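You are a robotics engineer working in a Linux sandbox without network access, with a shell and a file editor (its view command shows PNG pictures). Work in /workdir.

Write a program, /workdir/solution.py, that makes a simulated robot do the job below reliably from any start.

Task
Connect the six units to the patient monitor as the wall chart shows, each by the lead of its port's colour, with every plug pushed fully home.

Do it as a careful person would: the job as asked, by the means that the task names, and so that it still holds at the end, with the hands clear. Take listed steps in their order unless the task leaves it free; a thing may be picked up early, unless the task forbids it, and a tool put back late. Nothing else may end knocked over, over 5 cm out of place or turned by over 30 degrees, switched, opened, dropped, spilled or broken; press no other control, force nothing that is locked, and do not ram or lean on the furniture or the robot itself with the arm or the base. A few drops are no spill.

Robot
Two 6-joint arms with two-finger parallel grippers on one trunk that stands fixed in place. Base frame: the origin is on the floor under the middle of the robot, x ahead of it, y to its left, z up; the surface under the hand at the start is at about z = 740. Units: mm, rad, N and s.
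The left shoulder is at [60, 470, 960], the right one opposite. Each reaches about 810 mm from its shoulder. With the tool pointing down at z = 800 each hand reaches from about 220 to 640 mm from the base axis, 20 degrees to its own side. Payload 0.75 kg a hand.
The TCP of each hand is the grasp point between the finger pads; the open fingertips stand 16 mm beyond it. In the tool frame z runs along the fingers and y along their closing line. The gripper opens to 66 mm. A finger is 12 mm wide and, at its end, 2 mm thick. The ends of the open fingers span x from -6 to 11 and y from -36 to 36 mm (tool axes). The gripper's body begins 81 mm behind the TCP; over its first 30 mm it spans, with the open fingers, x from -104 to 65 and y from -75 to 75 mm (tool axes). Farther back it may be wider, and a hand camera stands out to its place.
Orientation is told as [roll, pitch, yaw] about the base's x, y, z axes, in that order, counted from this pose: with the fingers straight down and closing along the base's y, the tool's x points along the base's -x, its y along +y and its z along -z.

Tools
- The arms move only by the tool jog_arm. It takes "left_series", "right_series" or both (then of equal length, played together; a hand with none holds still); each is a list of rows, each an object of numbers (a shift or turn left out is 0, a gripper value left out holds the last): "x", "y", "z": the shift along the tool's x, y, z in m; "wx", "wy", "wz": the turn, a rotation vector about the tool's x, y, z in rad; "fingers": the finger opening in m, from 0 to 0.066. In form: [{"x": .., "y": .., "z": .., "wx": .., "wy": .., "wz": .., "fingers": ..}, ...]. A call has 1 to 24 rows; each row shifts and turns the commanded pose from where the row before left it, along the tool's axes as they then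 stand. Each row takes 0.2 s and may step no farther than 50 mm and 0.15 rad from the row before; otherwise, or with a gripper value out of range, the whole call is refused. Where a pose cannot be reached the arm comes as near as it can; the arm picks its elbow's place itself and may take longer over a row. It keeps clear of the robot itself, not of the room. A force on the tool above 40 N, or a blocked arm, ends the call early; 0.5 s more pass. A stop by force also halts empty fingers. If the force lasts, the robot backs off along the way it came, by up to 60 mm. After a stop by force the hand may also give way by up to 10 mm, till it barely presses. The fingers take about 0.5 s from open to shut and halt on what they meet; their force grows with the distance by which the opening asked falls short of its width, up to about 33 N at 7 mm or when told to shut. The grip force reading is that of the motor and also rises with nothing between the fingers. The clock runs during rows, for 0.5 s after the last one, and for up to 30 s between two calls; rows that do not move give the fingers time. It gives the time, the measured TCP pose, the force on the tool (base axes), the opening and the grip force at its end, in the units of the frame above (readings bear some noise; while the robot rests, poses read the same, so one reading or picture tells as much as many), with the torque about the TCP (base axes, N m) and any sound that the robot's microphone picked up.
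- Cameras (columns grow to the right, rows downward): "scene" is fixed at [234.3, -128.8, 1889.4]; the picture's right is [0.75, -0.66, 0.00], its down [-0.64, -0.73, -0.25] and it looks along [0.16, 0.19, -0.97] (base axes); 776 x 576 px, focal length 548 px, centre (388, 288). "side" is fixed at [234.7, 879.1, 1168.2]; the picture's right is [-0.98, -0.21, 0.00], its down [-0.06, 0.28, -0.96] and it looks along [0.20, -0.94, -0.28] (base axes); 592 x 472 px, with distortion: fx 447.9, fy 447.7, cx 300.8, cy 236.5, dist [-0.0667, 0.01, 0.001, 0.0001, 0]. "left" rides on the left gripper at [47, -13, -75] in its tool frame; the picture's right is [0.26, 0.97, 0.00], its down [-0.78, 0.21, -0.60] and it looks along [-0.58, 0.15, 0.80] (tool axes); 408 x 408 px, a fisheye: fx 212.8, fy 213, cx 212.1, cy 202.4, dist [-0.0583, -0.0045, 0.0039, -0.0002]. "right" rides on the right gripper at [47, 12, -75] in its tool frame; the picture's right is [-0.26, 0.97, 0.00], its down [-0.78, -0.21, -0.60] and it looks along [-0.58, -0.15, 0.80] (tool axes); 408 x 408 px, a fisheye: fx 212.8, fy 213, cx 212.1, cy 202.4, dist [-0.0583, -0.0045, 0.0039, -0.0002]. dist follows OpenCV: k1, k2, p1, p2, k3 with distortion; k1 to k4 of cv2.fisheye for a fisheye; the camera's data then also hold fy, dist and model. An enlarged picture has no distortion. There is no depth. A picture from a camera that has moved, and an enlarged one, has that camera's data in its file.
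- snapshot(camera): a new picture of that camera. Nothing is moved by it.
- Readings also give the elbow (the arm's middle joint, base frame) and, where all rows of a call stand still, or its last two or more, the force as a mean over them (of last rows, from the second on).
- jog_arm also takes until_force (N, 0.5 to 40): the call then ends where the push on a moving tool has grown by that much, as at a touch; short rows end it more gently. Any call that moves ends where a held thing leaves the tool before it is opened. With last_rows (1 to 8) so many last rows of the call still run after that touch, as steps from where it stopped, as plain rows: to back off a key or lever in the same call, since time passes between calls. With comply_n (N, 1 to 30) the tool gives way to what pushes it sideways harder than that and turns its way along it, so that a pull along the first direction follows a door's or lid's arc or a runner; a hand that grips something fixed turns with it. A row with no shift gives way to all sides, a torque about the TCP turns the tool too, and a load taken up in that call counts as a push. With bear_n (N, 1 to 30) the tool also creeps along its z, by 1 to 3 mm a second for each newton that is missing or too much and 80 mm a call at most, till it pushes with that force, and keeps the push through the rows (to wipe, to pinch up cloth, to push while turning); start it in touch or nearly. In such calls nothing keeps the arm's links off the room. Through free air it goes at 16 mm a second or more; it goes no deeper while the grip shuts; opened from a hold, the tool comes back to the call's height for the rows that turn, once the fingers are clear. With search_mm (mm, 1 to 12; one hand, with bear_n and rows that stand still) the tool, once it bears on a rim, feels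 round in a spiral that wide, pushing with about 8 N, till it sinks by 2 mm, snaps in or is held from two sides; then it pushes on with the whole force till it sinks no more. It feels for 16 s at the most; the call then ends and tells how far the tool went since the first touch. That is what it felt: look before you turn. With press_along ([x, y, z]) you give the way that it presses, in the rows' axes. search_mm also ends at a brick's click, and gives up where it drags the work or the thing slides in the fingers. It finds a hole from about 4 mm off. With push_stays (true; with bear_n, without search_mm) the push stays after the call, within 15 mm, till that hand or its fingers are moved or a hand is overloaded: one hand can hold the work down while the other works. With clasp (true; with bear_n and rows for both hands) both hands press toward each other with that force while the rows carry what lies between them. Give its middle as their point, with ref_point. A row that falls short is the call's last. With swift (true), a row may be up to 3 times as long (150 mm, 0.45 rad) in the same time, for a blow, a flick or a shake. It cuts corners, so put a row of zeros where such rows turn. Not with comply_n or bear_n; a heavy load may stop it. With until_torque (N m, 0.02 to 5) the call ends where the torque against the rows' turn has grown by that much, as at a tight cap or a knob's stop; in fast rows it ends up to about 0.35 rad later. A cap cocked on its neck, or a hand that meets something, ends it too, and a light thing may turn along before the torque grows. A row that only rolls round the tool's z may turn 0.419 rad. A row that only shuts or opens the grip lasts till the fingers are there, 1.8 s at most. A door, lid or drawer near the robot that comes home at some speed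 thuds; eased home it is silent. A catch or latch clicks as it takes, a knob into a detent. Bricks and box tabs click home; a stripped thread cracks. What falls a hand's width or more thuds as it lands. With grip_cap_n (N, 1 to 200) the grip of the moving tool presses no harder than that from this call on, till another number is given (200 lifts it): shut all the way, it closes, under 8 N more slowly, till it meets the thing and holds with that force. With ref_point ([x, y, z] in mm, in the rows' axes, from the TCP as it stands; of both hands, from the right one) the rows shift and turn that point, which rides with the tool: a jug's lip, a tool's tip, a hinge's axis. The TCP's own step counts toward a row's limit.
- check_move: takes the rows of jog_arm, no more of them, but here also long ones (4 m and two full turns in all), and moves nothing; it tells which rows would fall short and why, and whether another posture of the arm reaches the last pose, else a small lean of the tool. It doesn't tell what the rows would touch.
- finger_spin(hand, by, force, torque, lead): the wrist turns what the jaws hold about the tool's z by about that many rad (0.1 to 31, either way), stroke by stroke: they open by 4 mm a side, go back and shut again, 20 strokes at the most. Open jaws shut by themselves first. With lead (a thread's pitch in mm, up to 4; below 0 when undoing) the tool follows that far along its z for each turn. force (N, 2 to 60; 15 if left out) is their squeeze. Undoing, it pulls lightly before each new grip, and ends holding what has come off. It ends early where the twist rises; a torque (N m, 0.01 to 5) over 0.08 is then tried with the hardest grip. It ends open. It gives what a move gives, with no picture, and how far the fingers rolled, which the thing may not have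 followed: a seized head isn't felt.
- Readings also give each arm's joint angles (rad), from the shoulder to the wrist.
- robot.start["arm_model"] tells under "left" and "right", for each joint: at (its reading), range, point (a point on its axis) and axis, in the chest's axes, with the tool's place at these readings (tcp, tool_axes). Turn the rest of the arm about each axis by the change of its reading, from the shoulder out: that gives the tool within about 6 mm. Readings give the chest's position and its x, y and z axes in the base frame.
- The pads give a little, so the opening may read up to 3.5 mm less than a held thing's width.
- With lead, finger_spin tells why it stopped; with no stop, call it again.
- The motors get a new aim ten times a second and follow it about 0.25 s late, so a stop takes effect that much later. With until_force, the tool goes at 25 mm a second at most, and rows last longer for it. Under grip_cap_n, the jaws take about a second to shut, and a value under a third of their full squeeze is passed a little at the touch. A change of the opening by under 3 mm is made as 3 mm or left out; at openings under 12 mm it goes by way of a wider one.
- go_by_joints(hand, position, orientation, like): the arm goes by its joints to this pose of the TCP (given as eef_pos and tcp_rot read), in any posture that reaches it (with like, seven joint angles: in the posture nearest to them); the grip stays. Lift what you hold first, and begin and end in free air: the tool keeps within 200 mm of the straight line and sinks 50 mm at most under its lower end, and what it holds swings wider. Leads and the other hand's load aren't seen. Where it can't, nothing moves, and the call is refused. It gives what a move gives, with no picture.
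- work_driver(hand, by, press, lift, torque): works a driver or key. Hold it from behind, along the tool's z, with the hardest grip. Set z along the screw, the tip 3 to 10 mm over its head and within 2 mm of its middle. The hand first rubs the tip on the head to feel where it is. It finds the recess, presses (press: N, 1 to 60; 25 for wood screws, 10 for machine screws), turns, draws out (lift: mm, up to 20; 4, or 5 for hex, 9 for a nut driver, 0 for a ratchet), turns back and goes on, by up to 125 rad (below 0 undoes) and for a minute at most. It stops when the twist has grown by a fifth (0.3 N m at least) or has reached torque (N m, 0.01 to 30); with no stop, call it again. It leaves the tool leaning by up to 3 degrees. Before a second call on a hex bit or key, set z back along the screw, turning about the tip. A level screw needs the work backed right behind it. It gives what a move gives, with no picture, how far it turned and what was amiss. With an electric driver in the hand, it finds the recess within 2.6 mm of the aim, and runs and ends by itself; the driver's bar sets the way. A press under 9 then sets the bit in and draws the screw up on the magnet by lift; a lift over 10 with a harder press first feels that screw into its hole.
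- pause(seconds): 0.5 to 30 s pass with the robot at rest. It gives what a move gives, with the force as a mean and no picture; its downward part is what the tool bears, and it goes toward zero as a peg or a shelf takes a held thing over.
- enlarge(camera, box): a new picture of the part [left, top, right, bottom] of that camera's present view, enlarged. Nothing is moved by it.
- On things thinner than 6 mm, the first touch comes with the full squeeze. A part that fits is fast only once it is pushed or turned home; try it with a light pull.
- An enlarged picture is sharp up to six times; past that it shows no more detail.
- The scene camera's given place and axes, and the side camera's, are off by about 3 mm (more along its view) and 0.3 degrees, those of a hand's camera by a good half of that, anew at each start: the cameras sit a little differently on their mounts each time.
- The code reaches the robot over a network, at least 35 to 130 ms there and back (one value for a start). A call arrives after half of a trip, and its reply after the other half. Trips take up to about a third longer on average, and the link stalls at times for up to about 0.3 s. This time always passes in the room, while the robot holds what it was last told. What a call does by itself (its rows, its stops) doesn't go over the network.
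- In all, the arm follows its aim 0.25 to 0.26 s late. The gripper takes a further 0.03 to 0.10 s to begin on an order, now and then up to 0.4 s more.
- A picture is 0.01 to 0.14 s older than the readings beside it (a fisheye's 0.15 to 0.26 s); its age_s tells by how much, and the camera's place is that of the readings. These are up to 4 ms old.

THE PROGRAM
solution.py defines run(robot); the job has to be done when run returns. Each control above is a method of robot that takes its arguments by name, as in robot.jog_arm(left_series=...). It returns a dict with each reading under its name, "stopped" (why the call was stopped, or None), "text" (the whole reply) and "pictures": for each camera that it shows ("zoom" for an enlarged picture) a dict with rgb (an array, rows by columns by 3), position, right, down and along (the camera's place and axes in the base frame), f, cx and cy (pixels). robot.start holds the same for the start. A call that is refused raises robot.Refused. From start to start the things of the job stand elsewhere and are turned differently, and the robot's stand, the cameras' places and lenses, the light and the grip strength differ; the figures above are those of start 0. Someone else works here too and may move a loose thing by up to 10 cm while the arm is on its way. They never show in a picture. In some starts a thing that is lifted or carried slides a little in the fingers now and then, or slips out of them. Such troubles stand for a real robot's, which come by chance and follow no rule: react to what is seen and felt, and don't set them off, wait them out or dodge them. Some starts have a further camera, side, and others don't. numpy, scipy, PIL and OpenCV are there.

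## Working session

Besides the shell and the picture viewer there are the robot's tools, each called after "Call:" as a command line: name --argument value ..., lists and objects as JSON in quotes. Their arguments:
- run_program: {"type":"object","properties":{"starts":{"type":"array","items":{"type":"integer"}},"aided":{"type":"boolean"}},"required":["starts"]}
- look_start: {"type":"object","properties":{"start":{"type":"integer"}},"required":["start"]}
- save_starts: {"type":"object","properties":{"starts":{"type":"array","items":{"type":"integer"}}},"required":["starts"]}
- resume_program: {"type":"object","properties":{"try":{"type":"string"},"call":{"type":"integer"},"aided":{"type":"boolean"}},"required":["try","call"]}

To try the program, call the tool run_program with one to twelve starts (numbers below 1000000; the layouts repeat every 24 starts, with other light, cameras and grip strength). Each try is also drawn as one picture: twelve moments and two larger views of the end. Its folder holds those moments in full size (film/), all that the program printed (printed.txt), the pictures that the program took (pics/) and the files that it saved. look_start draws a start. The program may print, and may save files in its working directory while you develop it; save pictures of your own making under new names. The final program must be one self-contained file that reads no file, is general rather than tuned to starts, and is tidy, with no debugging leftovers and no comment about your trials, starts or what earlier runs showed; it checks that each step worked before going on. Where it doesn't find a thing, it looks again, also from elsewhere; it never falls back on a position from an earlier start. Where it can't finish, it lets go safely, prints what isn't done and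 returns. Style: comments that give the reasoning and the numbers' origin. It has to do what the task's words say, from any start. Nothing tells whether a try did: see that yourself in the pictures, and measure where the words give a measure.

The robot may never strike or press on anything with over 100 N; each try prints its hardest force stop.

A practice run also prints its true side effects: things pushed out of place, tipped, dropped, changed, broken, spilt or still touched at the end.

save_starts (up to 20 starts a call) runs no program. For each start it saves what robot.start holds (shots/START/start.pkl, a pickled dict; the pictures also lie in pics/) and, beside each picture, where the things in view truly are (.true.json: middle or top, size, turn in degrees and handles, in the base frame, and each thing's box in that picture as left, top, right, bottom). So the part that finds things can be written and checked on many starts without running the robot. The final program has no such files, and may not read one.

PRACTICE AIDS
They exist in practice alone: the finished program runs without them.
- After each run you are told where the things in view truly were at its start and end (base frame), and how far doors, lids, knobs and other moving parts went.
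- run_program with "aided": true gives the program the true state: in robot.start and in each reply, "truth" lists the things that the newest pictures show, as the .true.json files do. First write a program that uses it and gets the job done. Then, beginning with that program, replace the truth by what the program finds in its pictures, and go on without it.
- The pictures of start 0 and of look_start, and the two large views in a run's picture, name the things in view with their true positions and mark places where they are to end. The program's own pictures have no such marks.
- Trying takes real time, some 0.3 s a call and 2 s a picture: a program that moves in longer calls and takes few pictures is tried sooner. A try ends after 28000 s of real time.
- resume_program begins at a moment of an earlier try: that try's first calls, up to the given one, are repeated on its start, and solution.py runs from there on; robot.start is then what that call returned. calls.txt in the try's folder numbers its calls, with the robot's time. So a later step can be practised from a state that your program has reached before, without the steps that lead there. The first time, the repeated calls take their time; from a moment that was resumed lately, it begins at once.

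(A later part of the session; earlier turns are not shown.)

Call:
run_program --starts '[146,147,150,153,157,158,159,161,166,167,170,190]'

```text
start 146: the program ran to its end; ended at 1431 s after 1012 calls; force stops 3, the hardest at 40 N; side effects: none; picture: runs/046_start146/film.png
truly, at the start (base frame, mm): red lead middle [306.0, 110.0, 743.0]; red plug middle [221.0, 225.0, 747.0], turned 27.0 degrees; red plug middle [262.0, 246.0, 747.0], turned 27.0 degrees; blue lead middle [335.0, 248.0, 743.0]; blue plug middle [304.0, 372.0, 747.0], turned 4.0 degrees; blue plug middle [350.0, 375.0, 747.0], turned 4.0 degrees; yellow lead middle [370.0, -203.0, 746.0]; yellow plug middle [279.0, -154.0, 747.0], turned 47.0 degrees; yellow plug middle [326.0, -105.0, 747.0], turned 37.0 degrees; orange lead middle [427.0, 49.0, 743.0]; orange plug middle [383.0, -45.0, 747.0], turned 168.0 degrees; orange plug middle [428.0, -54.0, 747.0], turned 168.0 degrees; green lead middle [407.0, -306.0, 744.0]; green plug middle [343.0, -418.0, 747.0], turned 163.0 degrees; green plug middle [390.0, -437.0, 747.0], turned 165.0 degrees; black lead middle [389.0, -240.0, 745.0]
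truly, at the end (base frame, mm): red lead middle [351.0, 169.0, 760.0]; red plug middle [430.0, 355.0, 780.0], turned -73.0 degrees; red plug middle [485.0, 26.0, 780.0], turned -82.0 degrees; blue lead middle [367.0, 102.0, 760.0]; blue plug middle [450.0, 248.0, 780.0], turned -79.0 degrees; blue plug middle [491.0, -9.0, 780.0], turned -82.0 degrees; yellow lead middle [392.0, 79.0, 761.0]; yellow plug middle [476.0, 147.0, 780.0], turned -79.0 degrees; yellow plug middle [490.0, 63.0, 780.0], turned -81.0 degrees; orange lead middle [429.0, -176.0, 763.0]; orange plug middle [532.0, -212.0, 780.0], turned -84.0 degrees; orange plug middle [518.0, -114.0, 780.0], turned -81.0 degrees; green lead middle [451.0, -207.0, 773.0]; green plug middle [541.0, -316.0, 780.0], turned 97.0 degrees; green plug middle [499.0, -45.0, 780.0], turned -81.0 degrees; black lead middle [438.0, -238.0, 756.0]
769 no loose green plug was found
803 no loose green plug was found
866 no loose green plug was found
home 12 set()
calls 1012 real 3073 s, in calls 2825 s

start 147: the program ran to its end; ended at 1043 s after 756 calls; force stops 0; side effects: none; picture: runs/046_start147/film.png
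truly, at the start (base frame, mm): red lead middle [441.0, 317.0, 743.0]; red plug middle [392.0, 451.0, 747.0], turned 11.0 degrees; red plug middle [437.0, 460.0, 747.0], turned 11.0 degrees; blue lead middle [474.0, 179.0, 751.0]; blue plug middle [409.0, 266.0, 747.0], turned 25.0 degrees; blue plug middle [451.0, 285.0, 747.0], turned 25.0 degrees; yellow lead middle [246.0, -64.0, 743.0]; yellow plug middle [277.0, 34.0, 747.0], turned -30.0 degrees; yellow plug middle [317.0, 11.0, 747.0], turned -30.0 degrees; orange lead middle [406.0, 131.0, 743.0]; orange plug middle [398.0, 28.0, 747.0], turned -171.0 degrees; orange plug middle [443.0, 35.0, 747.0], turned -171.0 degrees; green lead middle [254.0, -237.0, 743.0]; green plug middle [212.0, -360.0, 747.0], turned 171.0 degrees; green plug middle [258.0, -367.0, 747.0], turned 171.0 degrees; black lead middle [409.0, -137.0, 743.0]
truly, at the end (base frame, mm): red lead middle [411.0, 229.0, 760.0]; red plug middle [545.0, 376.0, 781.0], turned -90.0 degrees; red plug middle [504.0, 62.0, 780.0], turned -98.0 degrees; blue lead middle [421.0, 156.0, 756.0]; blue plug middle [535.0, 283.0, 780.0], turned -97.0 degrees; blue plug middle [499.0, 27.0, 780.0], turned -98.0 degrees; yellow lead middle [430.0, 150.0, 762.0]; yellow plug middle [532.0, 186.0, 780.0], turned -98.0 degrees; yellow plug middle [520.0, 96.0, 780.0], turned -98.0 degrees; orange lead middle [392.0, -121.0, 765.0]; orange plug middle [479.0, -194.0, 780.0], turned -98.0 degrees; orange plug middle [495.0, -82.0, 780.0], turned -98.0 degrees; green lead middle [374.0, -132.0, 761.0]; green plug middle [458.0, -282.0, 780.0], turned -98.0 degrees; green plug middle [496.0, -10.0, 780.0], turned -97.0 degrees; black lead middle [363.0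, -199.0, 756.0]
home 12 set()
calls 756 real 2262 s, in calls 2079 s

start 150: the program ran to its end; ended at 2019 s after 1182 calls; force stops 1, the hardest at 40 N; side effects: none; picture: runs/046_start150/film.png
truly, at the start (base frame, mm): red lead middle [316.0, 455.0, 743.0]; red plug middle [360.0, 591.0, 747.0], turned -27.0 degrees; red plug middle [401.0, 569.0, 747.0], turned -27.0 degrees; blue lead middle [407.0, 322.0, 744.0]; blue plug middle [356.0, 439.0, 747.0], turned 14.0 degrees; blue plug middle [401.0, 449.0, 747.0], turned 14.0 degrees; yellow lead middle [310.0, -17.0, 745.0]; yellow plug middle [233.0, 62.0, 747.0], turned 33.0 degrees; yellow plug middle [310.0, 89.0, 747.0], turned 15.0 degrees; orange lead middle [407.0, 240.0, 744.0]; orange plug middle [401.0, 136.0, 747.0], turned -172.0 degrees; orange plug middle [447.0, 146.0, 747.0], turned -170.0 degrees; green lead middle [429.0, -294.0, 795.0]; green plug middle [357.0, -374.0, 747.0], turned 155.0 degrees; green plug middle [398.0, -394.0, 747.0], turned 155.0 degrees; black lead middle [306.0, -100.0, 743.0]
truly, at the end (base frame, mm): red lead middle [375.0, 309.0, 760.0]; red plug middle [498.0, 455.0, 780.0], turned -92.0 degrees; red plug middle [484.0, 153.0, 780.0], turned -94.0 degrees; blue lead middle [399.0, 247.0, 765.0]; blue plug middle [494.0, 365.0, 780.0], turned 88.0 degrees; blue plug middle [482.0, 117.0, 780.0], turned 85.0 degrees; yellow lead middle [402.0, 242.0, 762.0]; yellow plug middle [500.0, 278.0, 780.0], turned -93.0 degrees; yellow plug middle [496.0, 188.0, 780.0], turned -93.0 degrees; orange lead middle [389.0, -28.0, 760.0]; orange plug middle [483.0, -76.0, 780.0], turned -93.0 degrees; orange plug middle [487.0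, 9.0, 780.0], turned -93.0 degrees; green lead middle [377.0, -44.0, 787.0]; green plug middle [482.0, 81.0, 780.0], turned -92.0 degrees; green plug middle [470.0, -186.0, 780.0], turned -93.0 degrees; black lead middle [372.0, -89.0, 763.0]
453 the fingers shut on 22 mm, not on the green plug alone
482 the fingers shut on 0 mm, not on the green plug alone
624 the green plug lies out of reach
668 the green plug lies out of reach
931 the green plug lies out of reach
953 the green plug lies out of reach
1050 the green plug is no longer where it was
home 12 set()
calls 1182 real 4107 s, in calls 3695 s

start 153: the program ran to its end; ended at 2712 s after 1543 calls; force stops 1, the hardest at 40 N; side effects: none; picture: runs/046_start153/film.png
truly, at the start (base frame, mm): red lead middle [293.0, 111.0, 743.0]; red plug middle [212.0, 201.0, 747.0], turned 16.0 degrees; red plug middle [256.0, 213.0, 747.0], turned 16.0 degrees; blue lead middle [347.0, 138.0, 773.0]; blue plug middle [312.0, 239.0, 747.0], turned 0.0 degrees; blue plug middle [358.0, 238.0, 747.0], turned 0.0 degrees; yellow lead middle [320.0, -78.0, 743.0]; yellow plug middle [274.0, 14.0, 747.0], turned 14.0 degrees; yellow plug middle [319.0, 25.0, 747.0], turned 14.0 degrees; orange lead middle [398.0, 74.0, 744.0]; orange plug middle [421.0, -27.0, 747.0], turned -154.0 degrees; orange plug middle [462.0, -7.0, 747.0], turned -154.0 degrees; green lead middle [371.0, -320.0, 743.0]; green plug middle [366.0, -450.0, 747.0], turned -172.0 degrees; green plug middle [412.0, -443.0, 747.0], turned -172.0 degrees; black lead middle [463.0, -177.0, 743.0]
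truly, at the end (base frame, mm): red lead middle [393.0, 161.0, 762.0]; red plug middle [435.0, 349.0, 780.0], turned -77.0 degrees; red plug middle [494.0, -1.0, 780.0], turned -79.0 degrees; blue lead middle [420.0, 70.0, 765.0]; blue plug middle [454.0, 246.0, 781.0], turned 101.0 degrees; blue plug middle [502.0, -36.0, 780.0], turned -78.0 degrees; yellow lead middle [420.0, 18.0, 760.0]; yellow plug middle [483.0, 115.0, 780.0], turned -55.0 degrees; yellow plug middle [496.0, 36.0, 780.0], turned -77.0 degrees; orange lead middle [448.0, -201.0, 771.0]; orange plug middle [549.0, -216.0, 780.0], turned -80.0 degrees; orange plug middle [536.0, -140.0, 780.0], turned -90.0 degrees; green lead middle [427.0, -213.0, 761.0]; green plug middle [560.0, -310.0, 780.0], turned -80.0 degrees; green plug middle [512.0, -72.0, 780.0], turned -76.0 degrees; black lead middle [480.0, -236.0, 764.0]
382 the left arm cannot follow a line
502 the blue plug lies out of reach
541 the blue plug lies out of reach
558 the blue plug lies out of reach
648 the blue plug lies out of reach
1219 the right arm cannot follow a line
1381 the fingers shut on 21 mm, not on the blue plug alone
1419 the blue plug sits askew in the fingers
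home 12 set()
calls 1543 real 5653 s, in calls 5010 s

start 157: the program ran to its end; ended at 1785 s after 1076 calls; force stops 1, the hardest at 40 N; side effects: none; picture: runs/046_start157/film.png
truly, at the start (base frame, mm): red lead middle [262.0, 114.0, 743.0]; red plug middle [263.0, 257.0, 747.0], turned -10.0 degrees; red plug middle [308.0, 249.0, 747.0], turned -10.0 degrees; blue lead middle [333.0, 199.0, 743.0]; blue plug middle [344.0, 330.0, 747.0], turned -25.0 degrees; blue plug middle [385.0, 311.0, 747.0], turned -25.0 degrees; yellow lead middle [298.0, -143.0, 743.0]; yellow plug middle [288.0, -40.0, 747.0], turned -7.0 degrees; yellow plug middle [334.0, -45.0, 747.0], turned -7.0 degrees; orange lead middle [454.0, 38.0, 743.0]; orange plug middle [420.0, -60.0, 747.0], turned 174.0 degrees; orange plug middle [466.0, -64.0, 747.0], turned 174.0 degrees; green lead middle [555.0, -368.0, 795.0]; green plug middle [484.0, -443.0, 747.0], turned 154.0 degrees; green plug middle [526.0, -464.0, 747.0], turned 154.0 degrees; black lead middle [412.0, -230.0, 743.0]
truly, at the end (base frame, mm): red lead middle [369.0, 226.0, 760.0]; red plug middle [447.0, 415.0, 780.0], turned -76.0 degrees; red plug middle [500.0, 76.0, 780.0], turned -82.0 degrees; blue lead middle [387.0, 159.0, 759.0]; blue plug middle [464.0, 316.0, 780.0], turned -81.0 degrees; blue plug middle [506.0, 40.0, 780.0], turned -82.0 degrees; yellow lead middle [402.0, 155.0, 764.0]; yellow plug middle [488.0, 227.0, 780.0], turned -81.0 degrees; yellow plug middle [506.0, 113.0, 780.0], turned -82.0 degrees; orange lead middle [454.0, -132.0, 767.0]; orange plug middle [545.0, -153.0, 780.0], turned 166.0 degrees; orange plug middle [532.0, -66.0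, 780.0], turned 99.0 degrees; green lead middle [422.0, -128.0, 779.0]; green plug middle [550.0, -242.0, 781.0], turned -81.0 degrees; green plug middle [513.0, 4.0, 780.0], turned -81.0 degrees; black lead middle [431.0, -210.0, 760.0]
460 the right arm cannot follow a line
511 the green plug is no longer where it was
557 the green plug is no longer where it was
945 the fingers shut on 21 mm, not on the green plug alone
home 12 set()
calls 1076 real 3509 s, in calls 3171 s

start 158: the program ran to its end; ended at 1098 s after 765 calls; force stops 3, the hardest at 43 N; side effects: none; picture: runs/046_start158/film.png
truly, at the start (base frame, mm): red lead middle [248.0, 255.0, 743.0]; red plug middle [248.0, 398.0, 747.0], turned -9.0 degrees; red plug middle [294.0, 390.0, 747.0], turned -9.0 degrees; blue lead middle [449.0, 233.0, 743.0]; blue plug middle [384.0, 343.0, 747.0], turned 20.0 degrees; blue plug middle [427.0, 359.0, 747.0], turned 20.0 degrees; yellow lead middle [333.0, -136.0, 744.0]; yellow plug middle [318.0, -28.0, 747.0], turned -5.0 degrees; yellow plug middle [384.0, -47.0, 747.0], turned -12.0 degrees; orange lead middle [430.0, -3.0, 743.0]; orange plug middle [438.0, -106.0, 747.0], turned -162.0 degrees; orange plug middle [482.0, -92.0, 747.0], turned -162.0 degrees; green lead middle [351.0, -186.0, 745.0]; green plug middle [362.0, -308.0, 747.0], turned -153.0 degrees; green plug middle [403.0, -310.0, 747.0], turned -171.0 degrees; black lead middle [444.0, -237.0, 745.0]
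truly, at the end (base frame, mm): red lead middle [383.0, 206.0, 760.0]; red plug middle [459.0, 390.0, 780.0], turned -69.0 degrees; red plug middle [527.0, 79.0, 780.0], turned -79.0 degrees; blue lead middle [407.0, 139.0, 755.0]; blue plug middle [481.0, 283.0, 780.0], turned -71.0 degrees; blue plug middle [533.0, 44.0, 780.0], turned -81.0 degrees; yellow lead middle [427.0, 140.0, 760.0]; yellow plug middle [513.0, 201.0, 780.0], turned -78.0 degrees; yellow plug middle [530.0, 116.0, 780.0], turned -78.0 degrees; orange lead middle [479.0, -119.0, 761.0]; orange plug middle [583.0, -147.0, 780.0], turned -79.0 degrees; orange plug middle [566.0, -60.0, 780.0], turned -78.0 degrees; green lead middle [474.0, -149.0, 762.0]; green plug middle [599.0, -266.0, 780.0], turned -80.0 degrees; green plug middle [543.0, 8.0, 780.0], turned -78.0 degrees; black lead middle [479.0, -209.0, 758.0]
368 the left arm was stopped: stopped (left hand): the force on the tool passed its limit at 43 N (the readings are from after the stop); the commanded pose is now the measured one
home 12 set()
calls 765 real 2422 s, in calls 2250 s

start 159: the program ran to its end; ended at 1783 s after 1183 calls; force stops 4, the hardest at 40 N; side effects: none; picture: runs/046_start159/film.png
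truly, at the start (base frame, mm): red lead middle [574.0, 432.0, 799.0]; red plug middle [519.0, 521.0, 747.0], turned 25.0 degrees; red plug middle [561.0, 540.0, 747.0], turned 25.0 degrees; blue lead middle [414.0, 326.0, 743.0]; blue plug middle [472.0, 440.0, 747.0], turned -37.0 degrees; blue plug middle [509.0, 412.0, 747.0], turned -37.0 degrees; yellow lead middle [345.0, 39.0, 743.0]; yellow plug middle [347.0, 142.0, 747.0], turned -14.0 degrees; yellow plug middle [392.0, 131.0, 747.0], turned -14.0 degrees; orange lead middle [424.0, 61.0, 743.0]; orange plug middle [389.0, -36.0, 747.0], turned 173.0 degrees; orange plug middle [435.0, -42.0, 747.0], turned 173.0 degrees; green lead middle [329.0, -103.0, 743.0]; green plug middle [297.0, -215.0, 747.0], turned 163.0 degrees; green plug middle [341.0, -229.0, 747.0], turned 163.0 degrees; black lead middle [398.0, -203.0, 743.0]
truly, at the end (base frame, mm): red lead middle [415.0, 201.0, 776.0]; red plug middle [514.0, 363.0, 779.0], turned -56.0 degrees; red plug middle [542.0, 93.0, 780.0], turned -99.0 degrees; blue lead middle [481.0, 503.0, 745.0]; blue plug middle [625.0, 501.0, 747.0], turned -106.0 degrees; blue plug middle [444.0, 375.0, 751.0], turned 159.0 degrees; yellow lead middle [468.0, 185.0, 764.0]; yellow plug middle [571.0, 215.0, 780.0], turned -99.0 degrees; yellow plug middle [557.0, 127.0, 780.0], turned -99.0 degrees; orange lead middle [454.0, -108.0, 774.0]; orange plug middle [513.0, -155.0, 780.0], turned -98.0 degrees; orange plug middle [530.0, -51.0, 780.0], turned -99.0 degrees; green lead middle [407.0, -96.0, 758.0]; green plug middle [492.0, -242.0, 780.0], turned -99.0 degrees; green plug middle [532.0, 21.0, 780.0], turned -98.0 degrees; black lead middle [391.0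, -136.0, 758.0]
315 the left arm was stopped: stopped (left hand): the force on the tool passed its limit at 40 N (the readings are from after the stop); the commanded pose is now the measured one
425 the fingers shut on 2 mm, not on the orange plug alone
468 the orange plug lies out of reach
823 the left arm was stopped: stopped in row 6 (left hand): the force on the tool passed its limit at 40 N (the readings are from after the stop); the commanded pose is now the measured one
1025 a device that stands off the rail cannot be reached
1026 the blue unit is not ready for its plug
1043 a device that stands off the rail cannot be reached
1044 the blue unit is not ready for its plug
1089 a device that stands off the rail cannot be reached
1090 the blue unit is not ready for its plug
1135 a device that stands off the rail cannot be reached
1136 the blue unit is not ready for its plug
1181 a device that stands off the rail cannot be reached
1182 the blue unit is not ready for its plug
home 10 set()
calls 1183 real 3706 s, in calls 3411 s

start 161: the program ran to its end; ended at 1532 s after 979 calls; force stops 2, the hardest at 40 N; side effects: none; picture: runs/046_start161/film.png
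truly, at the start (base frame, mm): red lead middle [413.0, 241.0, 743.0]; red plug middle [456.0, 377.0, 747.0], turned -27.0 degrees; red plug middle [497.0, 356.0, 747.0], turned -27.0 degrees; blue lead middle [465.0, 26.0, 746.0]; blue plug middle [473.0, 149.0, 747.0], turned -10.0 degrees; blue plug middle [519.0, 142.0, 747.0], turned -10.0 degrees; yellow lead middle [328.0, -243.0, 743.0]; yellow plug middle [274.0, -155.0, 747.0], turned 19.0 degrees; yellow plug middle [318.0, -140.0, 747.0], turned 19.0 degrees; orange lead middle [460.0, 19.0, 743.0]; orange plug middle [413.0, -73.0, 747.0], turned 166.0 degrees; orange plug middle [457.0, -84.0, 747.0], turned 166.0 degrees; green lead middle [438.0, -519.0, 790.0]; green plug middle [352.0, -582.0, 747.0], turned 144.0 degrees; green plug middle [390.0, -609.0, 747.0], turned 144.0 degrees; black lead middle [392.0, -303.0, 743.0]
truly, at the end (base frame, mm): red lead middle [428.0, 113.0, 760.0]; red plug middle [554.0, 267.0, 781.0], turned -95.0 degrees; red plug middle [518.0, -63.0, 780.0], turned -97.0 degrees; blue lead middle [463.0, 24.0, 760.0]; blue plug middle [514.0, -98.0, 780.0], turned 84.0 degrees; blue plug middle [542.0, 162.0, 780.0], turned -95.0 degrees; yellow lead middle [461.0, 10.0, 766.0]; yellow plug middle [542.0, 65.0, 780.0], turned -96.0 degrees; yellow plug middle [532.0, -28.0, 780.0], turned -96.0 degrees; orange lead middle [412.0, -251.0, 761.0]; orange plug middle [501.0, -312.0, 780.0], turned -97.0 degrees; orange plug middle [512.0, -207.0, 780.0], turned -96.0 degrees; green lead middle [406.0, -256.0, 769.0]; green plug middle [512.0, -135.0, 780.0], turned -95.0 degrees; green plug middle [482.0, -402.0, 780.0], turned -98.0 degrees; black lead middle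 [385.0, -311.0, 757.0]
578 the blue plug lies out of reach
591 the blue plug lies out of reach
home 12 set()
calls 979 real 3345 s, in calls 3026 s

start 166: the program ran to its end; ended at 1130 s after 782 calls; force stops 3, the hardest at 40 N; side effects: none; picture: runs/046_start166/film.png
truly, at the start (base frame, mm): red lead middle [357.0, 277.0, 744.0]; red plug middle [253.0, 376.0, 747.0], turned 37.0 degrees; red plug middle [290.0, 401.0, 747.0], turned 33.0 degrees; blue lead middle [368.0, 415.0, 743.0]; blue plug middle [319.0, 533.0, 747.0], turned 12.0 degrees; blue plug middle [364.0, 543.0, 747.0], turned 12.0 degrees; yellow lead middle [326.0, 105.0, 743.0]; yellow plug middle [317.0, 208.0, 747.0], turned -8.0 degrees; yellow plug middle [363.0, 201.0, 747.0], turned -8.0 degrees; orange lead middle [399.0, 263.0, 743.0]; orange plug middle [430.0, 166.0, 747.0], turned -149.0 degrees; orange plug middle [471.0, 188.0, 747.0], turned -148.0 degrees; green lead middle [375.0, -13.0, 743.0]; green plug middle [357.0, -142.0, 747.0], turned -178.0 degrees; green plug middle [403.0, -140.0, 747.0], turned -178.0 degrees; black lead middle [437.0, -123.0, 743.0]
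truly, at the end (base frame, mm): red lead middle [366.0, 375.0, 760.0]; red plug middle [437.0, 559.0, 780.0], turned -75.0 degrees; red plug middle [511.0, 243.0, 780.0], turned -78.0 degrees; blue lead middle [394.0, 313.0, 756.0]; blue plug middle [461.0, 458.0, 780.0], turned -76.0 degrees; blue plug middle [519.0, 208.0, 780.0], turned -78.0 degrees; yellow lead middle [408.0, 300.0, 764.0]; yellow plug middle [493.0, 367.0, 780.0], turned -77.0 degrees; yellow plug middle [513.0, 280.0, 780.0], turned -77.0 degrees; orange lead middle [471.0, 34.0, 761.0]; orange plug middle [575.0, 2.0, 780.0], turned -80.0 degrees; orange plug middle [553.0, 105.0, 780.0], turned -77.0 degrees; green lead middle [457.0, 17.0, 760.0]; green plug middle [588.0, -98.0, 780.0], turned -84.0 degrees; green plug middle [529.0, 173.0, 780.0], turned -76.0 degrees; black lead middle [466.0, -44.0, 762.0]
home 12 set()
calls 782 real 2473 s, in calls 2276 s

start 167: the program ran to its end; ended at 2084 s after 1313 calls; force stops 3, the hardest at 40 N; side effects: none; picture: runs/046_start167/film.png
truly, at the start (base frame, mm): red lead middle [373.0, 430.0, 747.0]; red plug middle [309.0, 555.0, 747.0], turned 13.0 degrees; red plug middle [354.0, 565.0, 747.0], turned 13.0 degrees; blue lead middle [335.0, 361.0, 743.0]; blue plug middle [279.0, 476.0, 747.0], turned 16.0 degrees; blue plug middle [323.0, 489.0, 747.0], turned 16.0 degrees; yellow lead middle [325.0, 4.0, 743.0]; yellow plug middle [285.0, 99.0, 747.0], turned 10.0 degrees; yellow plug middle [330.0, 107.0, 747.0], turned 10.0 degrees; orange lead middle [335.0, 205.0, 743.0]; orange plug middle [392.0, 119.0, 747.0], turned -133.0 degrees; orange plug middle [424.0, 153.0, 747.0], turned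 -133.0 degrees; green lead middle [349.0, -180.0, 743.0]; green plug middle [381.0, -305.0, 747.0], turned -155.0 degrees; green plug middle [423.0, -286.0, 747.0], turned -155.0 degrees; black lead middle [473.0, -95.0, 743.0]
truly, at the end (base frame, mm): red lead middle [394.0, 165.0, 760.0]; red plug middle [418.0, 287.0, 752.0], turned -30.0 degrees; red plug middle [419.0, 218.0, 757.0], turned -74.0 degrees; blue lead middle [385.0, 231.0, 771.0]; blue plug middle [444.0, 388.0, 780.0], turned -77.0 degrees; blue plug middle [491.0, 173.0, 779.0], turned -77.0 degrees; yellow lead middle [383.0, 255.0, 768.0]; yellow plug middle [485.0, 246.0, 780.0], turned -43.0 degrees; yellow plug middle [461.0, 310.0, 780.0], turned -77.0 degrees; orange lead middle [451.0, -13.0, 761.0]; orange plug middle [557.0, -68.0, 780.0], turned -78.0 degrees; orange plug middle [526.0, 71.0, 780.0], turned -77.0 degrees; green lead middle [444.0, -30.0, 757.0]; green plug middle [569.0, -159.0, 780.0], turned -79.0 degrees; green plug middle [501.0, 138.0, 780.0], turned -75.0 degrees; black lead middle [452.0, -96.0, 759.0]
366 no loose yellow plug was found
392 no loose yellow plug was found
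771 the red plug is no longer where it was
824 the red cable is no longer where it was
841 the red cable is no longer where it was
924 the red plug lies out of reach
958 the red plug lies out of reach
1075 the red plug lies out of reach
1124 the red plug lies out of reach
1139 the red lead cannot be taken by its cable
1159 the red plug lies out of reach
1243 the red plug lies out of reach
1258 the red lead cannot be taken by its cable
1312 the red plug lies out of reach
home 10 set()
calls 1313 real 4356 s, in calls 3825 s

start 170: the program ran to its end; ended at 1355 s after 912 calls; force stops 1, the hardest at 40 N; side effects: none; picture: runs/046_start170/film.png
truly, at the start (base frame, mm): red lead middle [306.0, 110.0, 743.0]; red plug middle [221.0, 225.0, 747.0], turned 27.0 degrees; red plug middle [262.0, 246.0, 747.0], turned 27.0 degrees; blue lead middle [335.0, 248.0, 743.0]; blue plug middle [304.0, 372.0, 747.0], turned 4.0 degrees; blue plug middle [350.0, 375.0, 747.0], turned 4.0 degrees; yellow lead middle [370.0, -204.0, 746.0]; yellow plug middle [279.0, -154.0, 747.0], turned 47.0 degrees; yellow plug middle [326.0, -105.0, 747.0], turned 37.0 degrees; orange lead middle [427.0, 49.0, 743.0]; orange plug middle [383.0, -45.0, 747.0], turned 168.0 degrees; orange plug middle [428.0, -54.0, 747.0], turned 168.0 degrees; green lead middle [407.0, -306.0, 744.0]; green plug middle [343.0, -418.0, 747.0], turned 163.0 degrees; green plug middle [390.0, -437.0, 747.0], turned 165.0 degrees; black lead middle [389.0, -240.0, 745.0]
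truly, at the end (base frame, mm): red lead middle [351.0, 168.0, 760.0]; red plug middle [430.0, 354.0, 780.0], turned -72.0 degrees; red plug middle [486.0, 25.0, 780.0], turned -82.0 degrees; blue lead middle [368.0, 101.0, 760.0]; blue plug middle [451.0, 247.0, 780.0], turned -81.0 degrees; blue plug middle [491.0, -11.0, 780.0], turned -82.0 degrees; yellow lead middle [392.0, 77.0, 761.0]; yellow plug middle [476.0, 145.0, 780.0], turned -78.0 degrees; yellow plug middle [491.0, 62.0, 780.0], turned -81.0 degrees; orange lead middle [432.0, -182.0, 761.0]; orange plug middle [535.0, -218.0, 780.0], turned -81.0 degrees; orange plug middle [519.0, -116.0, 780.0], turned -81.0 degrees; green lead middle [460.0, -204.0, 779.0]; green plug middle [541.0, -315.0, 781.0], turned 98.0 degrees; green plug middle [499.0, -46.0, 780.0], turned -81.0 degrees; black lead middle [445.0, -236.0, 758.0]
681 no loose green plug was found
716 no loose green plug was found
home 12 set()
calls 912 real 2960 s, in calls 2677 s

start 190: the program ran to its end; ended at 1534 s after 1011 calls; force stops 5, the hardest at 40 N; side effects: none; picture: runs/046_start190/film.png
truly, at the start (base frame, mm): red lead middle [357.0, 277.0, 744.0]; red plug middle [253.0, 376.0, 747.0], turned 37.0 degrees; red plug middle [290.0, 401.0, 747.0], turned 33.0 degrees; blue lead middle [368.0, 415.0, 743.0]; blue plug middle [319.0, 533.0, 747.0], turned 12.0 degrees; blue plug middle [364.0, 543.0, 747.0], turned 12.0 degrees; yellow lead middle [326.0, 105.0, 743.0]; yellow plug middle [317.0, 208.0, 747.0], turned -8.0 degrees; yellow plug middle [363.0, 201.0, 747.0], turned -8.0 degrees; orange lead middle [399.0, 263.0, 743.0]; orange plug middle [430.0, 166.0, 747.0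], turned -149.0 degrees; orange plug middle [471.0, 188.0, 747.0], turned -148.0 degrees; green lead middle [375.0, -13.0, 743.0]; green plug middle [357.0, -142.0, 747.0], turned -178.0 degrees; green plug middle [403.0, -140.0, 747.0], turned -178.0 degrees; black lead middle [437.0, -123.0, 743.0]
truly, at the end (base frame, mm): red lead middle [367.0, 374.0, 761.0]; red plug middle [437.0, 560.0, 780.0], turned -75.0 degrees; red plug middle [511.0, 242.0, 780.0], turned -77.0 degrees; blue lead middle [394.0, 309.0, 757.0]; blue plug middle [460.0, 460.0, 780.0], turned -76.0 degrees; blue plug middle [519.0, 208.0, 780.0], turned -78.0 degrees; yellow lead middle [407.0, 301.0, 765.0]; yellow plug middle [493.0, 367.0, 780.0], turned -77.0 degrees; yellow plug middle [513.0, 280.0, 780.0], turned -77.0 degrees; orange lead middle [470.0, 36.0, 761.0]; orange plug middle [575.0, 3.0, 780.0], turned -81.0 degrees; orange plug middle [553.0, 104.0, 780.0], turned -77.0 degrees; green lead middle [456.0, 16.0, 760.0]; green plug middle [587.0, -100.0, 780.0], turned -83.0 degrees; green plug middle [529.0, 172.0, 780.0], turned -76.0 degrees; black lead middle [468.0, -44.0, 762.0]
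648 the cameras find no place to look from
home 12 set()
calls 1011 real 3197 s, in calls 2863 s
```

```bash
cd /workdir && ls && wc -l src/*.py
```

```text
an.py
an2.py
an3.py
arm.py
ba.py
base.py
build.py
dbg.py
e.py
ed.py
ev.sh
exp
expbase.py
g1.py
lay.py
mo.py
mont.py
near.py
ns.sh
nt.sh
old
pics
plan_view.py
plot.py
pv.py
rec.py
replay.py
runs
shots
show.py
solution.py
src
src_030
src_033
src_036
src_039
src_040
src_041
src_042
src_043
src_046
start0
strip.py
surveys.py
sv.py
t1.py
t10.py
t11.py
t12.py
t13.py
t14.py
t15.py
t16.py
t17.py
t18.py
t19.py
t2.py
t20.py
t21.py
t22.py
t23.py
t24.py
t25.py
t26.py
t27.py
t28.py
t29.py
t3.py
t30.py
t31.py
t32.py
t33.py
t34.py
t35.py
t36.py
t37.py
t38.py
t39.py
t4.py
t40.py
t41.py
t42.py
t43.py
t44.py
t45.py
t46.py
t47.py
t48.py
t49.py
t5.py
t50.py
t51.py
t52.py
t53.py
t54.py
t55.py
t56.py
t57.py
t58.py
t59.py
t6.py
t60.py
t61.py
t7.py
t8.py
t9.py
tab.py
tr.py
v
vis.py
   194 src/m1_geom.py
   466 src/m2_vision.py
   243 src/m3_arm.py
   141 src/m4_room.py
   312 src/m5_scene.py
   495 src/m6_ways.py
   592 src/m7_job.py
  2443 total
```

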